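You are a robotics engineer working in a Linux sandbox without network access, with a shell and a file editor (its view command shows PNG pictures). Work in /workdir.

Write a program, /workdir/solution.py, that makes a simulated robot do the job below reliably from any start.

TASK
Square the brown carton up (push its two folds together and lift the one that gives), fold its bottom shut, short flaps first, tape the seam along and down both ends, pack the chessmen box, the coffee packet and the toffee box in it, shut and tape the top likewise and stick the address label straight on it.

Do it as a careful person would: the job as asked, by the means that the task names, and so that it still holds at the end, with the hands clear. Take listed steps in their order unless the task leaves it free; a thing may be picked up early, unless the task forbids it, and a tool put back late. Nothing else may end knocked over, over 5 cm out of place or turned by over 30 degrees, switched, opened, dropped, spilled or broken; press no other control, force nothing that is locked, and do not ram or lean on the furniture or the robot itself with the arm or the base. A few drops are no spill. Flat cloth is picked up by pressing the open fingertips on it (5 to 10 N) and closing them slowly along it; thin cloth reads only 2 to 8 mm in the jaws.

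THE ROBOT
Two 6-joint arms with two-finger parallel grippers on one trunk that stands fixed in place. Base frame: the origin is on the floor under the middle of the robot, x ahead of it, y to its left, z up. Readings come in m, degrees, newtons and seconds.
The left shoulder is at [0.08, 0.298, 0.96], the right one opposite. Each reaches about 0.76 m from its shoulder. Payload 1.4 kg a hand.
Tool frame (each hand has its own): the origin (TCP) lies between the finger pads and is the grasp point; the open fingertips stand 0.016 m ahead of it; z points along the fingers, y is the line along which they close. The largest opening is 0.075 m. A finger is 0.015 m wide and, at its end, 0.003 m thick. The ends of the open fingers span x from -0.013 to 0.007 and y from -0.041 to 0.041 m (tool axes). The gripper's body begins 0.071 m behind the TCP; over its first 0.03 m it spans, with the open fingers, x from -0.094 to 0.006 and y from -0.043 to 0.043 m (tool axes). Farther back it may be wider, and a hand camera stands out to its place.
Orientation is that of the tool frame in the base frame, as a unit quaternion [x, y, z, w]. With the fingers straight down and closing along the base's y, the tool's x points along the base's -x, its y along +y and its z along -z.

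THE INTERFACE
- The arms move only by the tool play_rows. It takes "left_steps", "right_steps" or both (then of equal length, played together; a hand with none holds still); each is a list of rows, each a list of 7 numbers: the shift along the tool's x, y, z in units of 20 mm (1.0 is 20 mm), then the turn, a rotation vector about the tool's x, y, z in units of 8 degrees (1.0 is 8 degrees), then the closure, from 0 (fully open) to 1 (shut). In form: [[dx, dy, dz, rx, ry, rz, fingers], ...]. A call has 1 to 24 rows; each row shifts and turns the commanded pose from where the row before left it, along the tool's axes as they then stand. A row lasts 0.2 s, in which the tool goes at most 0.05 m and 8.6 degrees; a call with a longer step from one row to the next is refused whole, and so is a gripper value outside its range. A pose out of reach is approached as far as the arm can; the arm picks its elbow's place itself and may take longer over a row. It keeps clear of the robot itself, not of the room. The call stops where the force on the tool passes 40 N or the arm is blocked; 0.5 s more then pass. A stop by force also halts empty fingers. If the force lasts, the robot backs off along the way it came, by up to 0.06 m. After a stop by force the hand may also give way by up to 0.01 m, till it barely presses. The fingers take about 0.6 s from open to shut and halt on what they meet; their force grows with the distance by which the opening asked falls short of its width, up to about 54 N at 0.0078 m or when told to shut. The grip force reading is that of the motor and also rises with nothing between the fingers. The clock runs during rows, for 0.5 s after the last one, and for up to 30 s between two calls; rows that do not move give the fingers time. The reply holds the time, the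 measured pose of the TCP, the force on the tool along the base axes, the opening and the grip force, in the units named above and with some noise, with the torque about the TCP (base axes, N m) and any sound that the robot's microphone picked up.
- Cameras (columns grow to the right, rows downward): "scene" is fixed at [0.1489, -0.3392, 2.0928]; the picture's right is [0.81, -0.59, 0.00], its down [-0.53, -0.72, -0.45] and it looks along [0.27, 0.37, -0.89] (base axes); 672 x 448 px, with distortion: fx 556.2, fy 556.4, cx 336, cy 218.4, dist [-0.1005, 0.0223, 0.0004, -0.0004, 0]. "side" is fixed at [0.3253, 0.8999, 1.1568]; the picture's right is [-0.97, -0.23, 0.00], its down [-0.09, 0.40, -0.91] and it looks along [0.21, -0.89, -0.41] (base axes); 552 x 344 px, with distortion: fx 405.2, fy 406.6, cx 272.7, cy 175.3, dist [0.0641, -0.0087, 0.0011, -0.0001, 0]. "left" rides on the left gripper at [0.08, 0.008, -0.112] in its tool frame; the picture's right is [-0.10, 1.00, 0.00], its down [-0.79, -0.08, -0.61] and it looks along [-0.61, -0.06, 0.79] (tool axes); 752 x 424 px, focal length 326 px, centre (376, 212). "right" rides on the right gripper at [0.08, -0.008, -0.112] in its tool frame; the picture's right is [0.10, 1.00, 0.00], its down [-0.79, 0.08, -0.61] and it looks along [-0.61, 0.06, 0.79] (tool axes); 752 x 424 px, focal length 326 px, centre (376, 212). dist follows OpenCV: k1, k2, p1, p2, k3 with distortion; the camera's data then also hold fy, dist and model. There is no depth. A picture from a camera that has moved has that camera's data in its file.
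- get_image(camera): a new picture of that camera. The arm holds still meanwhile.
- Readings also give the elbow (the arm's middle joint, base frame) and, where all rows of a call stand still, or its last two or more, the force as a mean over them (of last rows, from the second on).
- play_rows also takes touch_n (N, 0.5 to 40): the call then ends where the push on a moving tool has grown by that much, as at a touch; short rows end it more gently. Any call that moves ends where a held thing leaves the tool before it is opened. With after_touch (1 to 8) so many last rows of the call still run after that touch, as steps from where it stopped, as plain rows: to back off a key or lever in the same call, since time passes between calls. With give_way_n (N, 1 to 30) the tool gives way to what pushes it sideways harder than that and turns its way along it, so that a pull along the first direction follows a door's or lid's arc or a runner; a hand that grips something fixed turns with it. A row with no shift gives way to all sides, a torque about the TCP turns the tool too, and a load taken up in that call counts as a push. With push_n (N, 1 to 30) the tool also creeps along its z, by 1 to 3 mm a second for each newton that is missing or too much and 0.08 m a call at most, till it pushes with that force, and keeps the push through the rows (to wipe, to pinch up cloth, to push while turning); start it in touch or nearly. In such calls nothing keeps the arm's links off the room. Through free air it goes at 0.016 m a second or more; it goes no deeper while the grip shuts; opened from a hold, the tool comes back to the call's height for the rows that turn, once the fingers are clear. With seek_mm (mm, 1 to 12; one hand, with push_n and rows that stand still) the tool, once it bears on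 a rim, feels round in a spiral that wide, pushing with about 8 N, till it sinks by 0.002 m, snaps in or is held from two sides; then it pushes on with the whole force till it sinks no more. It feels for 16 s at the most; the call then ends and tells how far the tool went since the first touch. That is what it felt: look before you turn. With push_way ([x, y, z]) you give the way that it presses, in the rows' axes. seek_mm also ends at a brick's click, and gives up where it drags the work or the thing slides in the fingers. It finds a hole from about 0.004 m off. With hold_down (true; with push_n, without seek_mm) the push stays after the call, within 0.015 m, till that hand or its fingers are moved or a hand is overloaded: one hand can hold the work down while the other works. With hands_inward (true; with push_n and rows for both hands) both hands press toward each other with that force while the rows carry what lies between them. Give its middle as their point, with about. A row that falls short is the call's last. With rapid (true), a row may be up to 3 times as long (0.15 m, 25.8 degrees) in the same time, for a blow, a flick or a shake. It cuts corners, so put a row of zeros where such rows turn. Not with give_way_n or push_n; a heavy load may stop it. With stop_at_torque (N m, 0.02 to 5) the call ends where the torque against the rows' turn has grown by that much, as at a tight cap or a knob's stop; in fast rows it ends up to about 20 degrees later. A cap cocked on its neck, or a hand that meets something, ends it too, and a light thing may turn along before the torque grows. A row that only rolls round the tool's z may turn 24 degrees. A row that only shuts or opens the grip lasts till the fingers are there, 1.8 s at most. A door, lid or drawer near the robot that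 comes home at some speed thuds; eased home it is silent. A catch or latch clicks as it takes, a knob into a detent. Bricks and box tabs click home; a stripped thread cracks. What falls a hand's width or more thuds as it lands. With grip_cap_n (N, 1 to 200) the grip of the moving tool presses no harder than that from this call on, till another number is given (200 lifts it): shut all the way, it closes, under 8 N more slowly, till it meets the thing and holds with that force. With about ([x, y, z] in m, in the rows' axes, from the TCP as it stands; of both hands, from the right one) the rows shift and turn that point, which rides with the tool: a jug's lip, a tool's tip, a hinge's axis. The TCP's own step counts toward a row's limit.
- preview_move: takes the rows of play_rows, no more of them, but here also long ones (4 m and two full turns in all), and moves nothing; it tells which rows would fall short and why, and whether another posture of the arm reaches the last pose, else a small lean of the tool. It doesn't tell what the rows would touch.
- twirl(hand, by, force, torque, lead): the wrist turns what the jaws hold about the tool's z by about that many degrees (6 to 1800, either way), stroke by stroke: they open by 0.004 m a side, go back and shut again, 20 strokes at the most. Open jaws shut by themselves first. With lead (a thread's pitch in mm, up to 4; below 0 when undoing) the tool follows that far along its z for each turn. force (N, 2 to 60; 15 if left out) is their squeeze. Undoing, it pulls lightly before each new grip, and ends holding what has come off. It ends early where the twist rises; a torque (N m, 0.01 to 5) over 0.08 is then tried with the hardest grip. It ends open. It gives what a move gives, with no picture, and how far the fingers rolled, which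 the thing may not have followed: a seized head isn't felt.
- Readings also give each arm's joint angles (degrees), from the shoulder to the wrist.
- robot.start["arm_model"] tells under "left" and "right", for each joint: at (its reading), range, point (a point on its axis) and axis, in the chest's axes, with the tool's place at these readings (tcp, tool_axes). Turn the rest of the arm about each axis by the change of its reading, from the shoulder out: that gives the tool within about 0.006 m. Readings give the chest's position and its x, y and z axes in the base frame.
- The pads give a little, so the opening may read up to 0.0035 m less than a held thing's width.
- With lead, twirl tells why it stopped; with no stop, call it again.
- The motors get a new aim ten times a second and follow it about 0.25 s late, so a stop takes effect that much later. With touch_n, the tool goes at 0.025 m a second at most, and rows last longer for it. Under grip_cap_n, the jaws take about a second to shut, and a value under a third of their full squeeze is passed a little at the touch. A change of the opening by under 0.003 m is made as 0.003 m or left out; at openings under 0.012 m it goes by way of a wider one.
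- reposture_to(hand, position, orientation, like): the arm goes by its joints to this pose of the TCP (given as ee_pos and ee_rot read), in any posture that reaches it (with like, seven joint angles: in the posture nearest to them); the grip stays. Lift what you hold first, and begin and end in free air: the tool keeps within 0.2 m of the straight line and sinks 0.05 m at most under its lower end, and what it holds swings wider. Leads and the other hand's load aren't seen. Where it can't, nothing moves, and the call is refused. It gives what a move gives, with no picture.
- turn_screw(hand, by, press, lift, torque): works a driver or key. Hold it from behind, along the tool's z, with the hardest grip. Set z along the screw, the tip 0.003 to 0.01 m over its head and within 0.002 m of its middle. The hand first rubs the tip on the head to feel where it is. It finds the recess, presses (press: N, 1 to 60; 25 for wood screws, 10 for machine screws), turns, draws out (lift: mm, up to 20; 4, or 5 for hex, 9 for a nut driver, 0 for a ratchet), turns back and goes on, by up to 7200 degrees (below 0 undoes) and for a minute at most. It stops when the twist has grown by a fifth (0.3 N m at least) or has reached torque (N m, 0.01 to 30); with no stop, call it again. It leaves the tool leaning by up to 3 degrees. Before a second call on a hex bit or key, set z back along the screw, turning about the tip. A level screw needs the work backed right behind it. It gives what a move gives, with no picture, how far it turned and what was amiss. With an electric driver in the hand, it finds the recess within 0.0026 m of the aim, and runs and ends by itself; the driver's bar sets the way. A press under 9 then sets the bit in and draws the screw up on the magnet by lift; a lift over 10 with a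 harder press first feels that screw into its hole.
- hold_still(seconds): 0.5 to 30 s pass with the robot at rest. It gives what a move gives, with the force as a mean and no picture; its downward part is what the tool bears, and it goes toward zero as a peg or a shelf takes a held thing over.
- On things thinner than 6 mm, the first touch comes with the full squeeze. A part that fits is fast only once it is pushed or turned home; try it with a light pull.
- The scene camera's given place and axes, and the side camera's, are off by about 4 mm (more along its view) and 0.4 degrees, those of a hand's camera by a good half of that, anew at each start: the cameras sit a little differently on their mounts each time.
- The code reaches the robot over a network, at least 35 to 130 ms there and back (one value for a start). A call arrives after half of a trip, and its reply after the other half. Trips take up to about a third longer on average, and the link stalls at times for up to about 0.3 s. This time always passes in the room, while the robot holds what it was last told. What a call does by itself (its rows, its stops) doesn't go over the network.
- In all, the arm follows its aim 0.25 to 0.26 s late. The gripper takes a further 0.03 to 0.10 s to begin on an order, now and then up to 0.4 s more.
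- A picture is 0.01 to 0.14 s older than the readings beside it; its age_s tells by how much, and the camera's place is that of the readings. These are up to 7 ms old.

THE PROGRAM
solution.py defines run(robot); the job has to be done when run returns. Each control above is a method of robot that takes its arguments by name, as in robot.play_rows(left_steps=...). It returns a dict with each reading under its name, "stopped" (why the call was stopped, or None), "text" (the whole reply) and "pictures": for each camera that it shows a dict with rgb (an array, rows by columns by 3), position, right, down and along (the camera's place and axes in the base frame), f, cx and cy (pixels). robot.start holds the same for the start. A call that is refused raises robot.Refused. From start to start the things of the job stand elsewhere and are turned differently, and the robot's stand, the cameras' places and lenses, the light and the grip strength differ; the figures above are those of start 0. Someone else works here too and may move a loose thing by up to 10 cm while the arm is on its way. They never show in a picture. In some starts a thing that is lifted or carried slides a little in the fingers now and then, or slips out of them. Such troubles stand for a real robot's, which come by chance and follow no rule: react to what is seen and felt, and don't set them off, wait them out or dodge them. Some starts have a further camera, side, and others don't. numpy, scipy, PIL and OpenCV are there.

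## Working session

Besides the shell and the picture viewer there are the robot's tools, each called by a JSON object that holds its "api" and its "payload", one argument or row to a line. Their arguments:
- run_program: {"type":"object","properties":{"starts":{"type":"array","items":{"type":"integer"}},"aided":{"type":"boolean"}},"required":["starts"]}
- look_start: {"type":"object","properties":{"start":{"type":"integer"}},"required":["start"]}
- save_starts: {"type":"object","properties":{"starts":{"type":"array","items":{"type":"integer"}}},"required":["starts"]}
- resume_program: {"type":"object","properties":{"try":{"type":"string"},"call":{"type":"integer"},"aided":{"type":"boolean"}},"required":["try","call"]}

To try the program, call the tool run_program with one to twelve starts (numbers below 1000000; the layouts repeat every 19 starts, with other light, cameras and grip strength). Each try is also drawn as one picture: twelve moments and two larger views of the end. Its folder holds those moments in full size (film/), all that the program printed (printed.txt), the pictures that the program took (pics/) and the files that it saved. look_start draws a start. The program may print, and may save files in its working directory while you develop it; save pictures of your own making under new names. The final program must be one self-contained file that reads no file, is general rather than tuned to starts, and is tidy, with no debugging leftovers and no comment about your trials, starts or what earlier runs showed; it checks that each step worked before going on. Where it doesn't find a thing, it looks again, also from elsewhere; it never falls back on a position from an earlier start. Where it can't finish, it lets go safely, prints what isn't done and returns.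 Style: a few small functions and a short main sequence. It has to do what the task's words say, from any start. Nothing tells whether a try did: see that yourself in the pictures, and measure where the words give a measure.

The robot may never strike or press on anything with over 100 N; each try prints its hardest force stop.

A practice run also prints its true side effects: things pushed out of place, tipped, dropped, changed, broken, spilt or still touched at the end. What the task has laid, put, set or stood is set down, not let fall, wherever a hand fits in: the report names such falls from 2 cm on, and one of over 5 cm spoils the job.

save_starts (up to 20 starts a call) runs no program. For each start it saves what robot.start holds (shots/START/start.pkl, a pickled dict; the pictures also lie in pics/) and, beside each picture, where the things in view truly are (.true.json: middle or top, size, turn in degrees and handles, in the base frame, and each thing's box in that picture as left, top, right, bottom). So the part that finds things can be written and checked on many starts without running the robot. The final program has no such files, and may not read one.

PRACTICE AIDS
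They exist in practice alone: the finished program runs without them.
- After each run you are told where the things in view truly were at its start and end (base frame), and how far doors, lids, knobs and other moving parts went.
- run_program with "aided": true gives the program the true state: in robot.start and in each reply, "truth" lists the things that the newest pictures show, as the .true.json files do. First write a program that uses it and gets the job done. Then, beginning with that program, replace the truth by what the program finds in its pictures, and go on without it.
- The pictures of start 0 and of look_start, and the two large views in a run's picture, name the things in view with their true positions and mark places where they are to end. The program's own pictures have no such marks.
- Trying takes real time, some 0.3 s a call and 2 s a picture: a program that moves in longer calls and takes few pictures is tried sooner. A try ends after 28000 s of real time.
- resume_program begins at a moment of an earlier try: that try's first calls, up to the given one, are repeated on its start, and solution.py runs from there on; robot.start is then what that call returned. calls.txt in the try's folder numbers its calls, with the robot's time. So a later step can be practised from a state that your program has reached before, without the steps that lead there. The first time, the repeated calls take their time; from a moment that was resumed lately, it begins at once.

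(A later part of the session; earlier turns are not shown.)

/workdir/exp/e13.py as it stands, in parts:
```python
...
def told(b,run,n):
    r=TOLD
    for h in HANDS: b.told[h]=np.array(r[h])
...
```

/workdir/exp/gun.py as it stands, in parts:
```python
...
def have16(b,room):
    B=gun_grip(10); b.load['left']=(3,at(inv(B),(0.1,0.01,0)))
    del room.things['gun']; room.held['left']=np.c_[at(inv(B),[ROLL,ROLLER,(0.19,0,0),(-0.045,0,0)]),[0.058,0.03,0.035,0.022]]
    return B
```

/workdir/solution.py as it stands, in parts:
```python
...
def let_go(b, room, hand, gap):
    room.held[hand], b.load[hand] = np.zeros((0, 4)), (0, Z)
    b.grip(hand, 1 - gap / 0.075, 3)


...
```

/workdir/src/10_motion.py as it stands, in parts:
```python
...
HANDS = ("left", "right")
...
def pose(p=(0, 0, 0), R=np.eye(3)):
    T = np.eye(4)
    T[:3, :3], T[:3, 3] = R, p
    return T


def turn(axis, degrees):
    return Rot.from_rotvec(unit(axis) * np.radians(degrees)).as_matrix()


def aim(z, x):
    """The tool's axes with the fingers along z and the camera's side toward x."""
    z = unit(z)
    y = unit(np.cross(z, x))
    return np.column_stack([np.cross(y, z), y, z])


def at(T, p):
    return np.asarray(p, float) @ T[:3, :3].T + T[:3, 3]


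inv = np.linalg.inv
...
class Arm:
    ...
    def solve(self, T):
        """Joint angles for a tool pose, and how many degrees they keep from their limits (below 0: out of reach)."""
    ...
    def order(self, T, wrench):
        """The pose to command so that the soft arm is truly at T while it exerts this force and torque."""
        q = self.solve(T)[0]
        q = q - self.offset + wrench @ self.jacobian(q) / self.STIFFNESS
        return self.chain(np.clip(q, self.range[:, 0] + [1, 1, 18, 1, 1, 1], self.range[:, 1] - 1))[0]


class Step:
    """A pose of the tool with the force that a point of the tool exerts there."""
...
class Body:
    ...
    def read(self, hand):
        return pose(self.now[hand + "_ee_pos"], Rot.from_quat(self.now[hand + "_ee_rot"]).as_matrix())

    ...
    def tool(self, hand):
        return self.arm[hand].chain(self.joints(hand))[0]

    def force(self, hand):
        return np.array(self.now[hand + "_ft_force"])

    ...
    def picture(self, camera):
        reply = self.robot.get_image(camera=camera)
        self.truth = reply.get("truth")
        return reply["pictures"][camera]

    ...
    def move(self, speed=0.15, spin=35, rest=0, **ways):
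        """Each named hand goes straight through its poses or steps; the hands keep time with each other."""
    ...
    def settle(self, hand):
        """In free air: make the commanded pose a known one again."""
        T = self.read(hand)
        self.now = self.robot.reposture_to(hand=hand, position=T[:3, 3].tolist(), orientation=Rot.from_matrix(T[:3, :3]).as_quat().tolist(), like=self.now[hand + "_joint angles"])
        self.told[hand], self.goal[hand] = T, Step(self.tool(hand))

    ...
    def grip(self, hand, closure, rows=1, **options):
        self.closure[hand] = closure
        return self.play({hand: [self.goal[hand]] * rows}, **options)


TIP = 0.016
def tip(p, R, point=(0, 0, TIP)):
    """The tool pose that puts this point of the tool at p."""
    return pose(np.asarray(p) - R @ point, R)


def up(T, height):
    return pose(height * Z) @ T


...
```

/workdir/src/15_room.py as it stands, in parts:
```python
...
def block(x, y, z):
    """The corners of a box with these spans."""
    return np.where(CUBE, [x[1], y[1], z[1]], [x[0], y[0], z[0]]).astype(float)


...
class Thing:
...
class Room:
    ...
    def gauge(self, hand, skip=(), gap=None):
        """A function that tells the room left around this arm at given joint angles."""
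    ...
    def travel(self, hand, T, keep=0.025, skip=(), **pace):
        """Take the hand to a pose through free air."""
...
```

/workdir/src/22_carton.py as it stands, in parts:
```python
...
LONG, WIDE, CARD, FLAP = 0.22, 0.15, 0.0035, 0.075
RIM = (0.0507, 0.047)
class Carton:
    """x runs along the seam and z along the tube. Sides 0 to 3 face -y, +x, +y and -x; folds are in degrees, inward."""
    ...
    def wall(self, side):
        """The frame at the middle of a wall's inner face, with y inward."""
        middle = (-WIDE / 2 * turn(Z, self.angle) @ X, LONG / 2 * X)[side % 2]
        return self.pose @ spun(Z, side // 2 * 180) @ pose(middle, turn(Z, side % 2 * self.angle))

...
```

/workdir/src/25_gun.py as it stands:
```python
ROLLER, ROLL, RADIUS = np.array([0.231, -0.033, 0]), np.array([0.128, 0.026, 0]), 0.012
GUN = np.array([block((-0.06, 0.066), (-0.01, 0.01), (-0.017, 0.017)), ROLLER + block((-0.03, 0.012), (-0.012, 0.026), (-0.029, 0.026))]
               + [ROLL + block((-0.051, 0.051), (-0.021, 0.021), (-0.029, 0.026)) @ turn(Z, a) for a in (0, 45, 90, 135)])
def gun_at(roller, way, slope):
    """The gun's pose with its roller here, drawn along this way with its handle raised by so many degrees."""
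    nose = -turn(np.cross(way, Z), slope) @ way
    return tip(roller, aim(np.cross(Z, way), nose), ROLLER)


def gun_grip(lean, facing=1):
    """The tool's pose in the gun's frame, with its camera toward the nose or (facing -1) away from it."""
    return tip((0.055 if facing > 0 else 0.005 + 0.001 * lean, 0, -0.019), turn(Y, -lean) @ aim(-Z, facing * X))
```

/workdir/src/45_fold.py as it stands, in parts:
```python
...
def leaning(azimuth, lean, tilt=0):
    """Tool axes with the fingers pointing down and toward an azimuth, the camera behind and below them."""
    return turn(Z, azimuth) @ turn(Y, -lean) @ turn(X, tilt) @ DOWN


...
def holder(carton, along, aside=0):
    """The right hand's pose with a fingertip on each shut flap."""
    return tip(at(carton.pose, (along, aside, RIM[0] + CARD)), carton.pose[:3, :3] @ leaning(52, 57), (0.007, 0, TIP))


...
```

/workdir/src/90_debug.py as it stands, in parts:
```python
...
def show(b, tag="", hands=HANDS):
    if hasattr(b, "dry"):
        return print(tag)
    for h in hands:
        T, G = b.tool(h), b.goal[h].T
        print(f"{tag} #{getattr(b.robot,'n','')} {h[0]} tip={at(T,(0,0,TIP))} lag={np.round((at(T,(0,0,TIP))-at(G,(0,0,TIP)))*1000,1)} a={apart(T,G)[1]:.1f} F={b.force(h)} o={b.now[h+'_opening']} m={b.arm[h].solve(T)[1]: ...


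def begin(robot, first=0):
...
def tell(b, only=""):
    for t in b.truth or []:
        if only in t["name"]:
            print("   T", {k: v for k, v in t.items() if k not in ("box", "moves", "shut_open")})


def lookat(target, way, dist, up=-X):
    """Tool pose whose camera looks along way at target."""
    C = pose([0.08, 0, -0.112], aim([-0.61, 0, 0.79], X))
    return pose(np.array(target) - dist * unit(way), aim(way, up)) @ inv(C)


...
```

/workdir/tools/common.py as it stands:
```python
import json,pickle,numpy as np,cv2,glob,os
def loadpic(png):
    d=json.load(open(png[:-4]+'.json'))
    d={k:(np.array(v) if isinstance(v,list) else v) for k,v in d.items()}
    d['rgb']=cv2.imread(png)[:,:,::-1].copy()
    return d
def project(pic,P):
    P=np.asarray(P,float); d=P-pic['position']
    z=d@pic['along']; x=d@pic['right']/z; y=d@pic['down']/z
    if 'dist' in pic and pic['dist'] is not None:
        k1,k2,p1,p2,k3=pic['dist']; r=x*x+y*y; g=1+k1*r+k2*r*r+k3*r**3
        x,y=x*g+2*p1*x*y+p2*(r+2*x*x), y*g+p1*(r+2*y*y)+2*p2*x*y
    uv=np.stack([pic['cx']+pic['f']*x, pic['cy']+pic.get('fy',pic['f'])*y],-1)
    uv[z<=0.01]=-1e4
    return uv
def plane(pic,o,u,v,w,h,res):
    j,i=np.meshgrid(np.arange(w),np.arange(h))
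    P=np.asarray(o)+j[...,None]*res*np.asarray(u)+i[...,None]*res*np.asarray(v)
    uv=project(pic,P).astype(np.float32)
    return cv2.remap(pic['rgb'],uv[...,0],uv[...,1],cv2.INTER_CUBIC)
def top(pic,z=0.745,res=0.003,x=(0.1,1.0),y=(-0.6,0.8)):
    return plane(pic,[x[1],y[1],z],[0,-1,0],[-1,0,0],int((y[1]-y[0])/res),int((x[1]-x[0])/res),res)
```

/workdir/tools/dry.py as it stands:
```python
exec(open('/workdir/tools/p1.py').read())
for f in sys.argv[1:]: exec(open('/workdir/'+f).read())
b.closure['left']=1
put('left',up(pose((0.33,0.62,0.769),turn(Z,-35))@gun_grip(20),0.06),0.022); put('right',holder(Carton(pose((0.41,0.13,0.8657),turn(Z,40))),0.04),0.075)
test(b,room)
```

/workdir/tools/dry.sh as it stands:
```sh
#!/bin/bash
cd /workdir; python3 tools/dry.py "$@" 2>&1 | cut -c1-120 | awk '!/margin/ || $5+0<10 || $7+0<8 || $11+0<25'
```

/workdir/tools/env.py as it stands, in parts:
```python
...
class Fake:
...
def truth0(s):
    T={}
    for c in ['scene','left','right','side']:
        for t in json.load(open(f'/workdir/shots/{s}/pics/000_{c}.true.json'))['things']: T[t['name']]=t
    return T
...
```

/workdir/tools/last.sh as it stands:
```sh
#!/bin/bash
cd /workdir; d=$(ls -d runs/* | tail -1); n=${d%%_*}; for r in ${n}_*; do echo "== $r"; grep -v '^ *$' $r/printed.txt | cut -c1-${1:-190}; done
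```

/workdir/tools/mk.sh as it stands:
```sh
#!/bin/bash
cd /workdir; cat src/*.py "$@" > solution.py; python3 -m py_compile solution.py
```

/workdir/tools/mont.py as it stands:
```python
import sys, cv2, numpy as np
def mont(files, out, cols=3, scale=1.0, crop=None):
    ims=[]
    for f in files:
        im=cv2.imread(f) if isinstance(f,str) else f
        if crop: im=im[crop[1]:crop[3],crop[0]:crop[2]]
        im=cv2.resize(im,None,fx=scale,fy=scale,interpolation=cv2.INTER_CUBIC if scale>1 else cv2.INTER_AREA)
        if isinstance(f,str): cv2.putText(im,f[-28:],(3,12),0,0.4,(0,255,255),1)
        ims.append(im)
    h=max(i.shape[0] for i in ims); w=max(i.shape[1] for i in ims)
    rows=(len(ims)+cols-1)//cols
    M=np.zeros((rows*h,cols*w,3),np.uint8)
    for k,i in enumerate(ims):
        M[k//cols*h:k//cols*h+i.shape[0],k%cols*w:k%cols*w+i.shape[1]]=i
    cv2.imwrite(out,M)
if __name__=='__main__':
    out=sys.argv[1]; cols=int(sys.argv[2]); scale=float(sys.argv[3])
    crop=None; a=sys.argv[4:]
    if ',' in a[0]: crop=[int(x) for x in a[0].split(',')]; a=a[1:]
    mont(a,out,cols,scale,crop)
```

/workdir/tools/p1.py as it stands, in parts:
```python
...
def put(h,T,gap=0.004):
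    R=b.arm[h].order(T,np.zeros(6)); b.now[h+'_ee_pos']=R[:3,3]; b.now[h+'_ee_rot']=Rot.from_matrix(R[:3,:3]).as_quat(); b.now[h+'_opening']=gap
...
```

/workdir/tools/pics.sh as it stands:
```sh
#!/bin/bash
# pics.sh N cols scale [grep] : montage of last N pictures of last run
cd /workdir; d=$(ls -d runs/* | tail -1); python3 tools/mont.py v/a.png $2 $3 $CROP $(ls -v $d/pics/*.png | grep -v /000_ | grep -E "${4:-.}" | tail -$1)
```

View /workdir/v/a.png

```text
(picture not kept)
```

```bash
cd /workdir; cat > /tmp/s.py <<'E'
exec(open('/workdir/tools/env.py').read())
b=begin(Fake(16))
for run,C in (('050',pose((0.405,0.136,0.8657+RIM[0]+CARD),turn(Z,47))),('057',pose((0.396,0.144,0.792+RIM[0]+CARD),turn(Z,49)))):
  for r in pickle.load(open(glob.glob(f'/workdir/runs/{run}*/log.pkl')[0],'rb')):
    if r['n']>(66 if run=='050' else 257) and 'left_ee_pos' in r:
        b.now=r; G=b.tool('left')@inv(gun_grip(10)); s=''
        for t in r.get('truth') or []:
            if 'gun' in t['name']:
                c=at(inv(C),t['centre'])[[0,2]]; h=t['handles'][0]; h=at(inv(C),h if not isinstance(h,dict) else h['centre'])[[0,2]]
                z=complex(*(c-h))/complex(0.093,-0.017); z/=abs(z); p=complex(*c)+z*complex(0.231-0.093,0.05)
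                s=f"true roller {p.real*1000:.0f} {p.imag*1000:.0f} slope {np.degrees(np.angle(-z)):.0f}"
        print(run,r['n'],r['time'],(at(inv(C)@G,ROLLER)*1000).round(),s,(b.force('left')@C[:3,:3]).round(),r.get('heard'))
E
python3 /tmp/s.py
```

```text
050 68 179.9 [-256.  146.  180.] true roller -263 171 slope 38 [-0. -0. -3.] None
050 69 182.3 [-146.    6.  -58.] true roller -147 -58 slope 86 [ 1.  1. -1.] None
050 70 184.9 [-116.    5.  -57.] true roller -123 -58 slope 85 [-5. -1. -6.] None
050 71 187.1 [-116.    8.  -13.] true roller -123 -14 slope 85 [-3. -1. -8.] rip, rip
050 73 191.6 [-94.   5.   5.] true roller -97 15 slope 73 [-1.  1.  8.] rip
050 75 195.2 [-94.   4.   6.] true roller -97 15 slope 73 [ 0. -0.  8.] None
050 76 200.7 [28.  7.  6.] true roller 21 13 slope 53 [-4.  2.  6.] rip, rip, rip
050 77 203.0 [89.  4.  5.] true roller 82 13 slope 48 [-5.  4.  5.] rip, rip
050 79 206.9 [89.  4.  5.] true roller 82 13 slope 48 [-4.  1.  6.] None
050 80 210.5 [145.  -0.   9.] true roller 141 15 slope 46 [-2.  1. -4.] rip
050 82 213.0 [128.   1. -11.] true roller 132 -8 slope 44 [10. -1. -2.] rip
050 84 215.5 [128.   1. -65.] true roller 131 -61 slope 44 [ 6.  1. -2.] rip
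050 86 217.2 [129.   1. -64.] true roller 132 -59 slope 53 [13. -2. -0.] snap
050 88 219.1 [136.  -3. -60.] true roller 141 -55 slope 63 [12. -1.  2.] None
050 90 220.8 [140.  -7. -54.] true roller 146 -48 slope 72 [11. -2.  4.] None
050 92 222.0 [151.  -5. -58.] true roller 151 -53 slope 72 [-3.  4. -3.] None
050 94 223.7 [162.   1. -63.] true roller 159 -59 slope 69 [-6.  4. -6.] None
057 258 547.6 [-148.    2.  -56.] true roller -147 -55 slope 86 [-2. -3. -1.] None
057 259 550.2 [-121.    3.  -58.] true roller -126 -56 slope 85 [-5. -2. -4.] rip
057 260 552.4 [-121.    5.  -13.] true roller -126 -11 slope 85 [-2. -1. -9.] snap, rip, rip
057 261 556.8 [-96.   5.   4.] true roller -98 13 slope 73 [-0. -1. 10.] rip
057 262 560.4 [-96.   5.   4.] true roller -96 13 slope 73 [ 1. -1. 11.] None
057 263 565.8 [28.  6.  5.] true roller 23 13 slope 53 [-3.  1.  6.] rip, rip, rip, rip
057 264 568.2 [92.  2.  4.] true roller 87 13 slope 49 [-4.  2.  5.] rip, rip
057 265 572.0 [92.  2.  4.] true roller 88 13 slope 50 [-3.  1.  5.] None
057 266 575.6 [142.  -1.  10.] true roller 140 18 slope 46 [-7.  2. -3.] rip
057 267 578.0 [122.   1. -11.] true roller 127 -5 slope 43 [ 5.  2. -2.] rip
057 268 580.4 [118. -10. -20.] true roller 128 -8 slope 38 [16.  0. 23.] None
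057 269 582.4 [118. -17. -19.] true roller 127 -4 slope 51 [13.  3. 24.] None
057 270 583.7 [127. -18. -20.] true roller 127 -5 slope 51 [ 2.  2. 22.] None
057 271 585.3 [136. -13. -23.] true roller 129 -6 slope 46 [-1. -3. 16.] None
```

```bash
cd /workdir; cat > exp/tp2.py <<'E'
def setup(b,room,x,z,slope,force=(0,0,0),hold=-0.02):
    c=room.things['carton']=Carton(pose((0.396,0.144,0.792),turn(Z,49)),90,[90]*4,[90]*4)
    for n in ('chess','coffee','toffee'): del room.things[n]
    B=have16(b,room)
    def roller(x, z, slope, force=(0, 0, 0)):
        return Step(c.pose @ gun_at((x, 0, z + RIM[0] + CARD), X, slope) @ B, c.pose[:3, :3] @ force, at(inv(B), ROLLER))
    def go(*a,**k):
        b.move(left=roller(*a),speed=0.03,**k); C=up(c.pose,RIM[0]+CARD); s=''
        for t in b.now.get('truth') or []:
            if 'gun' in t['name']:
                m=at(inv(C),t['centre'])[[0,2]]; h=t['handles'][0]; h=at(inv(C),h if not isinstance(h,dict) else h['centre'])[[0,2]]
                z=complex(*(m-h))/complex(0.093,-0.017); z/=abs(z); p=complex(*m)+z*complex(0.231-0.093,0.05)
                s=f"true {p.real*1000:.0f} {p.imag*1000:.0f} slope {np.degrees(np.angle(-z)):.0f}"
        print(b.robot.n,np.round(a[:3],3),(at(inv(C)@b.tool('left')@inv(B),ROLLER)*1000).round(),s,(b.force('left')@C[:3,:3]).round(),b.now.get('heard'))
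    s=b.goal['left']=roller(x,z,slope,force); b.told['left']=b.arm['left'].order(s.T,s.wrench+Step(s.T,3*Z,b.load['left'][1]).wrench)
    s=b.goal['right']=Step(holder(c,hold),-18*Z); b.told['right']=b.arm['right'].order(s.T,s.wrench)
    b.closure.update(left=1,right=0)
    return c,B,go
END=LONG/2+CARD+RADIUS
E
cat > exp/e23.py <<'E'
FIRST=266
def test(b,room):
    c,B,go=setup(b,room,END+0.012,RADIUS,45)
    for x in (0.03,0.05,0.07,0.09): go(END+x,RADIUS,45)
    b.picture('right')
E
tools/mk.sh exp/gun.py exp/tp2.py exp/e23.py
```

```text
(no output)
```

{"api": "resume_program", "payload": {
  "try": "057_start16",
  "call": 266,
  "aided": true
}}

```text
start 16: the program ran to its end; ended at 581 s after 5 calls; force stops 0; side effects: parcel back top is still touched; parcel front top is still touched; parcel gun is still touched; picture: runs/059_start16/film.png
truly, at the start (base frame, m): brown carton middle [0.425, 0.19, 0.742], turned -90.0 degrees; chessmen box middle [0.528, -0.234, 0.761], turned 90.0 degrees; brown carton inside top [0.38, 0.19, 0.818], turned -90.0 degrees; coffee packet middle [0.655, -0.317, 0.76], turned -19.0 degrees; toffee box middle [0.601, 0.009, 0.757], turned 64.0 degrees; address label middle [0.355, -0.255, 0.815], turned -90.0 degrees; brown carton front bottom flap middle [0.336, 0.19, 0.742], turned to 0.0 degrees (shut 90.0, open 0.0); brown carton back bottom flap middle [0.336, 0.04, 0.751], turned to 0.0 degrees (shut 90.0, open 0.0); brown carton left bottom flap middle [0.34, 0.225, 0.748], turned to 0.0 degrees (shut 90.0, open 0.0); brown carton right bottom flap middle [0.34, 0.005, 0.744], turned to -0.0 degrees (shut 90.0, open 0.0); brown carton back wall middle [0.425, 0.04, 0.751],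 turned to 178.0 degrees (shut 90.0, open 0.0); brown carton left wall middle [0.425, 0.225, 0.748], turned to 2.0 degrees (shut 90.0, open 0.0); brown carton right wall middle [0.425, 0.005, 0.744], turned to 2.0 degrees (shut 90.0, open 0.0); brown carton front top flap middle [0.514, 0.19, 0.742], turned to 0.0 degrees (shut 90.0, open 0.0); brown carton back top flap middle [0.514, 0.04, 0.751], turned to 0.0 degrees (shut 90.0, open 0.0); brown carton left top flap middle [0.51, 0.225, 0.748], turned to 0.0 degrees (shut 90.0, open 0.0)
truly, at the end (base frame, m): brown carton middle [0.454, 0.094, 0.792], turned -131.0 degrees; coffee packet middle [0.407, 0.112, 0.767], turned 51.0 degrees; toffee box middle [0.389, 0.129, 0.805], turned 50.0 degrees; address label middle [0.355, -0.255, 0.815], turned -90.0 degrees; brown carton front top flap middle [0.425, 0.119, 0.843], turned to 90.3 degrees (shut 90.0, open 0.0); brown carton right top flap middle [0.348, 0.088, 0.839], turned to 90.0 degrees (shut 90.0, open 0.0); brown carton back top flap middle [0.367, 0.169, 0.843], turned to 90.3 degrees (shut 90.0, open 0.0); red tape gun middle [0.584, 0.351, 0.998], turned -129.0 degrees; brown carton left top flap middle [0.445, 0.2, 0.834], turned to 97.5 degrees (shut 90.0, open 0.0); brown carton right wall middle [0.323, 0.059, 0.792], turned to 89.7 degrees (shut 90.0, open 0.0); brown carton back wall middle [0.338, 0.194, 0.792], turned to 90.3 degrees (shut 90.0, open 0.0); brown carton left bottom flap middle [0.444, 0.2, 0.745], turned to 89.7 degrees (shut 90.0, open 0.0); brown carton left wall middle [0.469, 0.229, 0.792], turned to 89.7 degrees (shut 90.0, open 0.0); leaflet middle [0.809, 0.115, 0.873], turned -90.0 degrees; label feeder middle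 [0.381, -0.255, 0.777], turned -90.0 degrees
truly, parts that move: brown carton front bottom flap turns from 90 (shut) to 0 (open) degrees: 0 at the start, 0 to 0 on the way, 0 at the end; brown carton back bottom flap turns from 90 (shut) to 0 (open) degrees: 0 at the start, 0 to 90.2 on the way, 90 at the end; brown carton left bottom flap turns from 90 (shut) to 0 (open) degrees: 0 at the start, 0 to 89.9 on the way, 89.7 at the end; brown carton right bottom flap turns from 90 (shut) to 0 (open) degrees: -0 at the start, -0 to 89.9 on the way, 89.7 at the end; brown carton back wall turns from 90 (shut) to 0 (open) degrees: 178 at the start, 90.2 to 178 on the way, 90.3 at the end; brown carton left wall turns from 90 (shut) to 0 (open) degrees: 2 at the start, 2 to 89.8 on the way, 89.7 at the end; brown carton right wall turns from 90 (shut) to 0 (open) degrees: 2 at the start, 2 to 89.8 on the way, 89.7 at the end; brown carton front top flap turns from 90 (shut) to 0 (open) degrees: 0 at the start, -10.4 to 90.3 on the way, 90.3 at the end
```

```bash
cd /workdir; tools/last.sh 150
```

```text
== runs/059_start16
267 [ 0.156  0.012 45.   ] [161.  -2.  10.] true 160 17 slope 46 [-6.  3. -3.] None
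268 [ 0.176  0.012 45.   ] [180.  -2.  10.] true 178 18 slope 46 [-4.  1. -4.] None
269 [ 0.196  0.012 45.   ] [200.  -2.  10.] true 200 18 slope 46 [-4.  1. -4.] None
270 [ 0.216  0.012 45.   ] [221.  -0.  10.] true 219 18 slope 46 [ 3. -1. -4.] snap
```

```bash
cd /workdir; cat > exp/e23.py <<'E'
FIRST=266
def test(b,room):
    c,B,go=setup(b,room,END+0.012,RADIUS,45)
    go(END+0.012,-0.008,43); go(END+0.012,-0.025,40); go(END,-0.025,40); go(END,-0.025,40,-6*X); go(END,-0.04,40,-6*X); go(END,-0.062,40,-6*X); go(END,-0.062,55,-6*X); go(END+0.005,-0.062,55); go(END+0.04,-0.05,55)
    b.move(right=[b.goal['right'].T,up(b.goal['right'].T,0.04)])
    room.travel('right',pose((0.3,-0.2,0.97),leaning(0,10)))
    K=pose((0.33,0.62,0.769),turn(Z,-35))
    room.travel('left',up(K@B,0.05)); b.move(left=K@B,speed=0.05); let_go(b,room,'left',0.055); b.move(left=up(K@B,0.08)); room.things['gun']=Thing(K,GUN)
    for side,h,az in ((1,'left',-60),(1,'right',120),(3,'right',60)):
        T=lookat(at(c.wall(side),(0,0,0)),turn(Z,az)@(1,0,-0.8),0.2,-Z)
        if b.arm[h].solve(T)[1]>0 and room.gauge(h)(b.arm[h].solve(T)[0])>0.01: room.travel(h,T,rest=2); b.picture(h)
        else: print('no',side,h)
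    room.travel('left',pose((0.3,0.5,0.98),leaning(30,10))); room.travel('right',pose((0.3,-0.3,0.97),leaning(0,10))); b.picture('side')
E
tools/mk.sh exp/gun.py exp/tp2.py exp/e23.py
```

```text
(no output)
```

{"api": "resume_program", "payload": {
  "try": "057_start16",
  "call": 266,
  "aided": true
}}

```text
start 16: the program ran to its end; ended at 615 s after 21 calls; force stops 0; side effects: none; picture: runs/060_start16/film.png
truly, at the start (base frame, m): brown carton middle [0.425, 0.19, 0.742], turned -90.0 degrees; chessmen box middle [0.528, -0.234, 0.761], turned 90.0 degrees; brown carton inside top [0.38, 0.19, 0.818], turned -90.0 degrees; coffee packet middle [0.655, -0.317, 0.76], turned -19.0 degrees; toffee box middle [0.601, 0.009, 0.757], turned 64.0 degrees; address label middle [0.355, -0.255, 0.815], turned -90.0 degrees; brown carton front bottom flap middle [0.336, 0.19, 0.742], turned to 0.0 degrees (shut 90.0, open 0.0); brown carton back bottom flap middle [0.336, 0.04, 0.751], turned to 0.0 degrees (shut 90.0, open 0.0); brown carton left bottom flap middle [0.34, 0.225, 0.748], turned to 0.0 degrees (shut 90.0, open 0.0); brown carton right bottom flap middle [0.34, 0.005, 0.744], turned to -0.0 degrees (shut 90.0, open 0.0); brown carton back wall middle [0.425, 0.04, 0.751], turned to 178.0 degrees (shut 90.0, open 0.0); brown carton left wall middle [0.425, 0.225, 0.748], turned to 2.0 degrees (shut 90.0, open 0.0); brown carton right wall middle [0.425, 0.005, 0.744], turned to 2.0 degrees (shut 90.0, open 0.0); brown carton front top flap middle [0.514, 0.19, 0.742], turned to 0.0 degrees (shut 90.0, open 0.0); brown carton back top flap middle [0.514, 0.04, 0.751], turned to 0.0 degrees (shut 90.0, open 0.0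); brown carton left top flap middle [0.51, 0.225, 0.748], turned to 0.0 degrees (shut 90.0, open 0.0)
truly, at the end (base frame, m): brown carton middle [0.454, 0.094, 0.792], turned -131.0 degrees; address label middle [0.355, -0.255, 0.815], turned -90.0 degrees; label feeder middle [0.381, -0.255, 0.777], turned -90.0 degrees; red tape gun middle [0.412, 0.581, 0.769], turned -35.0 degrees; brown carton back wall middle [0.338, 0.194, 0.792], turned to 90.3 degrees (shut 90.0, open 0.0); brown carton left top flap middle [0.444, 0.2, 0.834], turned to 97.5 degrees (shut 90.0, open 0.0); brown carton back top flap middle [0.367, 0.169, 0.843], turned to 90.3 degrees (shut 90.0, open 0.0); brown carton left wall middle [0.469, 0.228, 0.792], turned to 89.7 degrees (shut 90.0, open 0.0); brown carton right wall middle [0.323, 0.059, 0.792], turned to 89.7 degrees (shut 90.0, open 0.0); brown carton right top flap middle [0.348, 0.088, 0.839], turned to 90.0 degrees (shut 90.0, open 0.0); brown carton front top flap middle [0.425, 0.119, 0.843], turned to 90.3 degrees (shut 90.0, open 0.0)
truly, parts that move: brown carton front bottom flap turns from 90 (shut) to 0 (open) degrees: 0 at the start, 0 to 0 on the way, 0 at the end; brown carton back bottom flap turns from 90 (shut) to 0 (open) degrees: 0 at the start, 0 to 0 on the way, 0 at the end; brown carton left bottom flap turns from 90 (shut) to 0 (open) degrees: 0 at the start, 0 to 0 on the way, 0 at the end; brown carton right bottom flap turns from 90 (shut) to 0 (open) degrees: -0 at the start, -0 to 89.7 on the way, 89.7 at the end; brown carton back wall turns from 90 (shut) to 0 (open) degrees: 178 at the start, 90.3 to 178 on the way, 90.3 at the end; brown carton left wall turns from 90 (shut) to 0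 (open) degrees: 2 at the start, 2 to 89.7 on the way, 89.7 at the end; brown carton right wall turns from 90 (shut) to 0 (open) degrees: 2 at the start, 2 to 89.7 on the way, 89.7 at the end; brown carton front top flap turns from 90 (shut) to 0 (open) degrees: 0 at the start, 0 to 90.3 on the way, 90.3 at the end
```

```bash
cd /workdir; tools/last.sh 150; tools/pics.sh 3 2 1
```

```text
== runs/060_start16
267 [ 0.138 -0.008 43.   ] [143.  -0. -11.] true 143 -4 slope 45 [-5.  3. -2.] None
268 [ 0.138 -0.025 40.   ] [142.  -1. -28.] true 141 -20 slope 41 [-3.  1. -3.] None
269 [ 0.126 -0.025 40.   ] [130.  -1. -28.] true 131 -22 slope 41 [ 5. -2. -6.] None
270 [ 0.126 -0.025 40.   ] [123.   0. -26.] true 128 -20 slope 40 [11. -2. -6.] rip
271 [ 0.126 -0.04  40.   ] [123.   1. -41.] true 129 -35 slope 41 [ 5. -1. -1.] None
272 [ 0.126 -0.062 40.   ] [123.   1. -62.] true 128 -56 slope 41 [6. 0. 0.] rip, snap, rip
273 [ 0.126 -0.062 55.   ] [125.   1. -63.] true 131 -56 slope 55 [11. -2. -3.] snap
274 [ 0.13  -0.062 55.   ] [136.  -1. -62.] true 137 -56 slope 57 [ 0. -0. -2.] None
275 [ 0.166 -0.05  55.   ] [170.  -1. -51.] true 170 -45 slope 57 [-4.  2. -3.] None
no 1 left
no 1 right
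```

```bash
cd /workdir; python3 - <<'E'
import cv2,glob,numpy as np,os
g=lambda c:cv2.imread(sorted(glob.glob(f'/workdir/runs/060_start16/pics/*_{c}.png'),key=lambda f:int(os.path.basename(f).split('_')[0]))[-1])
a=cv2.resize(g('side')[150:271,200:380],None,fx=3.5,fy=3.5,interpolation=cv2.INTER_CUBIC)[:424]
s=cv2.resize(g('scene')[150:271,330:460],None,fx=3.5,fy=3.5,interpolation=cv2.INTER_CUBIC)[:424]
cv2.imwrite('/workdir/v/a.png',np.hstack([a,s,g('right')[::-1,::-1][:,100:650]]))
E
```

```text
Traceback (most recent call last):
  File "<stdin>", line 4, in <module>
  File "<stdin>", line 2, in <lambda>
IndexError: list index out of range
```

View /workdir/v/a.png

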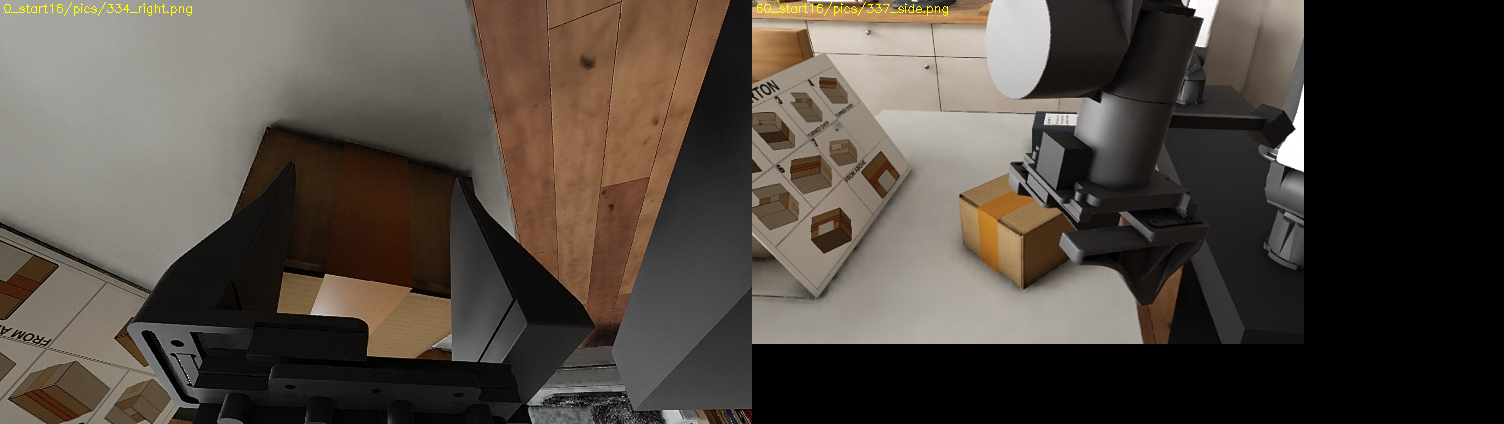

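```bash
cd /workdir
cat > exp/e24.py <<'E'
FIRST=287
def prep(b,room):
    for n in ('chess','coffee','toffee'): del room.things[n]
    room.things['carton']=Carton(pose((0.396,0.144,0.792),turn(Z,49)),90,[90]*4,[90]*4)
    room.things['gun']=Thing(pose((0.33,0.62,0.769),turn(Z,-35)),GUN)
    if hasattr(b,'dry'):
        for h,T in dict(right=pose((0.3,-0.3,0.97),leaning(0,10)),left=pose((0.3,0.5,0.98),leaning(30,10))).items(): put(h,T); b.goal[h]=Step(T)
    else: b.settle('left'); b.settle('right')
def test(b,room):
    prep(b,room)
    for way,d,u in (((0.1,0,-1),0.2,-X),((0,1,0.05),0.2,Z),((0.3,1,-0.4),0.19,Z),((0,1,0.1),0.2,-X),((0,1,-0.4),0.19,-X)):
        T=lookat((0.33,-0.255,0.815),way,d,u); q,m=b.arm['right'].solve(T); g=room.gauge('right')(q); print(way,m,g)
        if m>0 and g>0.003: room.travel('right',T,rest=2); b.picture('right')
    if not hasattr(b,'dry'): tell(b,'label')
E
tools/dry.sh exp/e24.py;  tools/mk.sh exp/e24.py
```

```text
(0.1, 0, -1) 4.217077173787871 0.04673842367512523
     right rows 8 margin 4@5 room 57@5 feeder finger other 561@3 [ 7. 41. 86. 84. 86.  6.]
(0, 1, 0.05) -67.3923644934238 -0.14514325121538427
(0.3, 1, -0.4) -39.36533647511848 -0.08215155431111229
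(0, 1, 0.1) -49.66620587971451 -0.04832515987147475
(0, 1, -0.4) -23.392143406634162 -0.010123090347157951
```

```bash
cd /workdir; cat > /tmp/s.py <<'E'
exec(open('/workdir/tools/p1.py').read())
put('left',pose((0.3,0.6,1.0),leaning(40,20))); put('right',pose((0.3,-0.6,1.0),leaning(-40,20)))
for s in range(19):
    T=truth0(s); L=T['address label']; P=pose(L['centre'],turn(Z,L['yaw']+90))
    room.things=dict(table=Thing(np.eye(4), block((0.13, 1), (-0.6, 0.8), (0.5, 0.74))),feeder=Thing(P,block((-0.033,0.085),(-0.06,0.06),(-0.075,-0.001))))
    out=[]
    for h,f in product(HANDS,(1,-1)):
        g=room.gauge(h,(HANDS[h=='left'],),0.012); best=None
        for p in range(0,85,5):
            for al in range(-110,111,10):
                for y in (0,0.025,-0.025):
                    R=turn(Z,al)@turn(Y,p)@aim(X,f*Y); Tt=P@tip((-0.045,y,-0.002),R,(0.002,0.006*np.sign(-R[2,1]),TIP))
                    q,m=b.arm[h].solve(Tt)
                    if m>6 and g(q)>0.003: best=(best or [])+[al]
            if best: break
        out.append(f"{h[0]}{f:+d} p{p} {min(best)}..{max(best)}".ljust(20) if best else ' '*20)
    print(s,np.round(L['centre'][:2],2),L['yaw']+90,*out)
E
python3 /tmp/s.py
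```

```text
0 [ 0.44 -0.09] 6.0 l+1 p10 -90..0       l-1 p10 -30..-20     r+1 p15 50..50       r-1 p10 -30..-20    
1 [ 0.37 -0.31] 8.0 l+1 p0 -90..-90      l-1 p30 -60..-50     r+1 p10 -90..-80     r-1 p10 60..80      
2 [ 0.31 -0.16] -2.0 l+1 p20 -90..-90     l-1 p35 -60..-40     r+1 p35 -90..60      r-1 p35 -60..-30    
3 [ 0.36 -0.28] 2.0 l+1 p0 -90..-90      l-1 p35 -60..-40     r+1 p10 -80..-70     r-1 p10 70..90      
4 [ 0.26 -0.2 ] 0.0                      l-1 p40 -70..-70     r+1 p50 70..110      r-1 p40 -70..-70    
5 [ 0.31 -0.09] -8.0 l+1 p15 -90..-90     l-1 p35 -60..-30     r+1 p40 60..70       r-1 p35 -50..-10    
6 [ 0.36 -0.16] 0.0 l+1 p10 -90..-80     l-1 p35 -60..-40     r+1 p20 -70..-70     r-1 p35 -60..20     
7 [ 0.26 -0.2 ] 5.0                      l-1 p40 -70..-70     r+1 p45 60..60       r-1 p40 -70..-70    
8 [ 0.44 -0.13] 8.0 l+1 p5 -90..0        l-1 p5 -30..-20      r+1 p10 50..50       r-1 p5 -30..-30     
9 [ 0.3  -0.26] 0.0 l+1 p20 -90..-90     l-1 p35 -60..-50     r+1 p15 -90..-90     r-1 p10 90..90      
10 [ 0.45 -0.04] 3.0 l+1 p5 10..10        l-1 p15 -40..-10     r+1 p20 0..50        r-1 p5 -20..-20     
11 [ 0.46 -0.16] 0.0 l+1 p0 -40..-40      l-1 p0 -10..-10      r+1 p15 50..50       r-1 p5 -30..-20     
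12 [ 0.4  -0.16] 0.0 l+1 p5 -90..-90      l-1 p10 -40..-40     r+1 p20 50..50       r-1 p10 -40..-20    
13 [ 0.26 -0.09] 11.0 l+1 p65 -10..30      l-1 p45 -70..-70     r+1 p40 70..70       r-1 p45 -70..-70    
14 [ 0.23 -0.18] -4.0                      l-1 p50 -110..-80    r+1 p50 90..90       r-1 p50 -110..-80   
15 [ 0.43 -0.26] -5.0 l+1 p0 -90..-50      l-1 p0 -50..-20      r+1 p10 -70..50      r-1 p10 -50..-30    
16 [ 0.36 -0.26] 0.0 l+1 p0 -90..-90      l-1 p35 -60..-40     r+1 p10 -80..-70     r-1 p10 80..90      
17 [ 0.37 -0.08] -31.0 l+1 p5 -80..-80      l-1 p10 -50..-50     r+1 p25 50..50       r-1 p10 0..0        
18 [ 0.39 -0.14] 32.0 l+1 p15 -90..-90     l-1 p30 -60..-60     r+1 p5 40..50        r-1 p20 -50..-40    
```

```bash
cd /workdir; cat > exp/lb.py <<'E'
FIRST=287
def prep(b,room):
    for n in ('chess','coffee','toffee'): del room.things[n]
    room.things['carton']=Carton(pose((0.396,0.144,0.792),turn(Z,49)),90,[90]*4,[90]*4)
    room.things['gun']=Thing(pose((0.33,0.62,0.769),turn(Z,-35)),GUN)
    P=pose((0.355,-0.255,0.815)); room.things['feeder']=Thing(P,block((-0.033,0.085),(-0.06,0.06),(-0.075,-0.001)))
    if hasattr(b,'dry'):
        for h,T in dict(right=pose((0.3,-0.3,0.97),leaning(0,10)),left=pose((0.3,0.5,0.98),leaning(30,10))).items(): put(h,T); b.goal[h]=Step(T)
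    else: b.settle('left'); b.settle('right')
    return P
def lab(b,tag,cams=('left','right')):
    if hasattr(b,'dry'): return print(tag)
    T={}
    for c in cams: b.picture(c); T.update({t['name']:t for t in b.truth})
    show(b,tag,['right']); print('     ',b.now.get('heard',''),*[(t['centre'],t['yaw'],t.get('tilt')) for n,t in T.items() if 'label' in n])
E
cat > exp/e24.py <<'E'
def test(b,room):
    P=prep(b,room); b.lenient=1
    b.closure['left']=0; room.travel('left',lookat((0.34,-0.255,0.83),(-0.15,-1,-0.25),0.24,Z) if 0 else pose((0.37,-0.06,0.9),leaning(-90,45)))
    R=turn(Y,42)@aim(X,-Y)
    g=lambda x,z: P@tip((x,0,z),R,(0.002,0,TIP))
    b.closure['right']=0.7
    room.travel('right',g(-0.06,0.002),keep=0.015,rest=2); lab(b,'before')
    b.move(right=g(-0.036,0.002),speed=0.03); lab(b,'in')
    b.grip('right',1,4); lab(b,'shut')
    b.move(right=g(-0.034,0.02),speed=0.03); lab(b,'up20')
    b.move(right=g(-0.025,0.05),speed=0.03); lab(b,'up50')
    b.move(right=g(-0.02,0.12),speed=0.03); lab(b,'up120')
E
tools/dry.sh exp/lb.py exp/e24.py;  tools/mk.sh exp/lb.py exp/e24.py
```

```text
     right rows 16 margin -2@13 room -87@13 trunk arm other 58@9 [ 42. -11. 177. -25. 120. -59.]
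before
     right rows 4 margin -1@0 room -77@0 trunk arm other 93@3 [ 41.  -9. 176. -27. 119. -60.]
in
     right rows 4 margin 1@0 room -31@0 trunk arm other 93@0 [ 36.  -5. 174. -31. 116. -64.]
shut
     right rows 4 margin 2@0 room -30@0 trunk arm other 91@3 [ 36.  -7. 173. -28. 116. -64.]
up20
     right rows 6 margin 4@0 room -4@0 trunk arm other 87@5 [ 36. -16. 171. -17. 116. -64.]
up50
up120
```

```bash
cd /workdir; sed -i "s/show(b,tag,\['right'\])/show(b,tag,['left'])/" exp/lb.py; cat > exp/e24.py <<'E'
def test(b,room):
    P=prep(b,room); b.lenient=1
    b.closure['right']=0; room.travel('right',pose((0.34,-0.38,0.87),leaning(90,38)))
    R=turn(Z,-60)@turn(Y,42)@aim(X,-Y)
    g=lambda x,y,z: P@tip((x,y,z),R,(0.002,0,TIP))
    b.closure['left']=0.8
    room.travel('left',g(-0.06,0.05,0.0),keep=0.015,rest=2); lab(b,'before')
    b.move(left=g(-0.041,0.015,0.0),speed=0.03); lab(b,'in')
    b.grip('left',1,4); lab(b,'shut')
    b.move(left=g(-0.04,0.015,0.02),speed=0.03); lab(b,'up20')
    b.move(left=g(-0.03,0.015,0.05),speed=0.03); lab(b,'up50')
    b.move(left=g(-0.02,0.015,0.12),speed=0.03); lab(b,'up120')
E
tools/dry.sh exp/lb.py exp/e24.py;  tools/mk.sh exp/lb.py exp/e24.py
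```

```text
     right rows 14 margin -4@13 room 119@13 feeder finger other 567@0 [ -28.   21.  108.   71.   57. -124.]
before
in
shut
up20
up50
up120
```

```bash
cd /workdir; sed -i "s/pose((0.34,-0.38,0.87),leaning(90,38))/pose((0.32,-0.36,0.85),leaning(68,48))/" exp/e24.py; tools/dry.sh exp/lb.py exp/e24.py | head -2;  tools/mk.sh exp/lb.py exp/e24.py
```

```text
before
in
```

{"api": "resume_program", "payload": {
  "try": "060_start16",
  "call": 287,
  "aided": true
}}

```text
start 16: the program ran to its end; ended at 638 s after 22 calls; force stops 1, the hardest at 52 N; side effects: none; picture: runs/061_start16/film.png
truly, at the start (base frame, m): brown carton middle [0.425, 0.19, 0.742], turned -90.0 degrees; chessmen box middle [0.528, -0.234, 0.761], turned 90.0 degrees; brown carton inside top [0.38, 0.19, 0.818], turned -90.0 degrees; coffee packet middle [0.655, -0.317, 0.76], turned -19.0 degrees; toffee box middle [0.601, 0.009, 0.757], turned 64.0 degrees; address label middle [0.355, -0.255, 0.815], turned -90.0 degrees; brown carton front bottom flap middle [0.336, 0.19, 0.742], turned to 0.0 degrees (shut 90.0, open 0.0); brown carton back bottom flap middle [0.336, 0.04, 0.751], turned to 0.0 degrees (shut 90.0, open 0.0); brown carton left bottom flap middle [0.34, 0.225, 0.748], turned to 0.0 degrees (shut 90.0, open 0.0); brown carton right bottom flap middle [0.34, 0.005, 0.744], turned to -0.0 degrees (shut 90.0, open 0.0); brown carton back wall middle [0.425, 0.04, 0.751], turned to 178.0 degrees (shut 90.0, open 0.0); brown carton left wall middle [0.425, 0.225, 0.748], turned to 2.0 degrees (shut 90.0, open 0.0); brown carton right wall middle [0.425, 0.005, 0.744], turned to 2.0 degrees (shut 90.0, open 0.0); brown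 carton front top flap middle [0.514, 0.19, 0.742], turned to 0.0 degrees (shut 90.0, open 0.0); brown carton back top flap middle [0.514, 0.04, 0.751], turned to 0.0 degrees (shut 90.0, open 0.0); brown carton left top flap middle [0.51, 0.225, 0.748], turned to 0.0 degrees (shut 90.0, open 0.0)
truly, at the end (base frame, m): brown carton middle [0.454, 0.094, 0.792], turned -131.0 degrees; address label middle [0.355, -0.255, 0.815], turned -90.0 degrees; label feeder middle [0.381, -0.255, 0.777], turned -90.0 degrees; brown carton right wall middle [0.323, 0.059, 0.792], turned to 89.7 degrees (shut 90.0, open 0.0); brown carton right top flap middle [0.348, 0.088, 0.839], turned to 90.0 degrees (shut 90.0, open 0.0); brown carton front top flap middle [0.425, 0.119, 0.843], turned to 90.3 degrees (shut 90.0, open 0.0); brown carton back top flap middle [0.367, 0.169, 0.843], turned to 90.3 degrees (shut 90.0, open 0.0); brown carton back bottom flap middle [0.367, 0.169, 0.742], turned to 90.0 degrees (shut 90.0, open 0.0); brown carton back wall middle [0.338, 0.194, 0.792], turned to 90.3 degrees (shut 90.0, open 0.0)
truly, parts that move: brown carton front bottom flap turns from 90 (shut) to 0 (open) degrees: 0 at the start, 0 to 0 on the way, 0 at the end; brown carton back bottom flap turns from 90 (shut) to 0 (open) degrees: 0 at the start, 0 to 90 on the way, 90 at the end; brown carton left bottom flap turns from 90 (shut) to 0 (open) degrees: 0 at the start, 0 to 0 on the way, 0 at the end; brown carton right bottom flap turns from 90 (shut) to 0 (open) degrees: -0 at the start, -0 to -0 on the way, -0 at the end; brown carton back wall turns from 90 (shut) to 0 (open) degrees: 178 at the start, 90.3 to 178 on the way, 90.3 at the end; brown carton left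 wall turns from 90 (shut) to 0 (open) degrees: 2 at the start, 2 to 89.7 on the way, 89.7 at the end; brown carton right wall turns from 90 (shut) to 0 (open) degrees: 2 at the start, 2 to 89.7 on the way, 89.7 at the end; brown carton front top flap turns from 90 (shut) to 0 (open) degrees: 0 at the start, 0 to 90.3 on the way, 90.3 at the end
```

```bash
cd /workdir; tools/last.sh 150; tools/pics.sh 6 3 0.7 right
```

```text
== runs/061_start16
before #294 l tip=[ 0.2959 -0.204   0.8169] lag=[-0.8  0.   1.9] a=0.3 F=[-0.2  0.3  2.4] o=0.0148 m=26
       ([0.355, -0.255, 0.815], -90.0, 0) ([0.381, -0.255, 0.777], -90.0, 0)
   STOP stopped in row 6 (left hand): the force on the tool passed its limit at 52 N (the readings are from after the stop); the commanded
in #297 l tip=[ 0.2985 -0.215   0.8153] lag=[0. 0. 0.] a=0.0 F=[2.1 4.7 5.1] o=0.0148 m=27
       ([0.355, -0.255, 0.815], -90.0, 0) ([0.381, -0.255, 0.777], -90.0, 0)
shut #300 l tip=[ 0.3012 -0.2192  0.8206] lag=[ 2.7 -4.2  5.4] a=1.5 F=[-0.2  3.8  6.6] o=0.0 m=27
       ([0.355, -0.255, 0.815], -90.0, 0) ([0.381, -0.255, 0.777], -90.0, 0)
up20 #303 l tip=[ 0.3026 -0.2211  0.82  ] lag=[-14.2  17.9 -15. ] a=6.0 F=[-9.5 27.1 18.5] o=0.0 m=27
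       ([0.355, -0.255, 0.815], -90.0, 0) ([0.381, -0.255, 0.777], -90.0, 0)
up50 #306 l tip=[ 0.3264 -0.2401  0.8618] lag=[-0.3 -1.1 -3.2] a=0.5 F=[ 1.1 -3.3 -3.4] o=0.0 m=27
       ([0.355, -0.255, 0.815], -90.0, 0) ([0.381, -0.255, 0.777], -90.0, 0)
up120 #309 l tip=[ 0.3378 -0.239   0.9321] lag=[ 1.  -0.  -2.9] a=1.3 F=[-0.6 -0.2 -1.8] o=0.0 m=27
       ([0.355, -0.255, 0.815], -90.0, 0) ([0.381, -0.255, 0.777], -90.0, 0)
```

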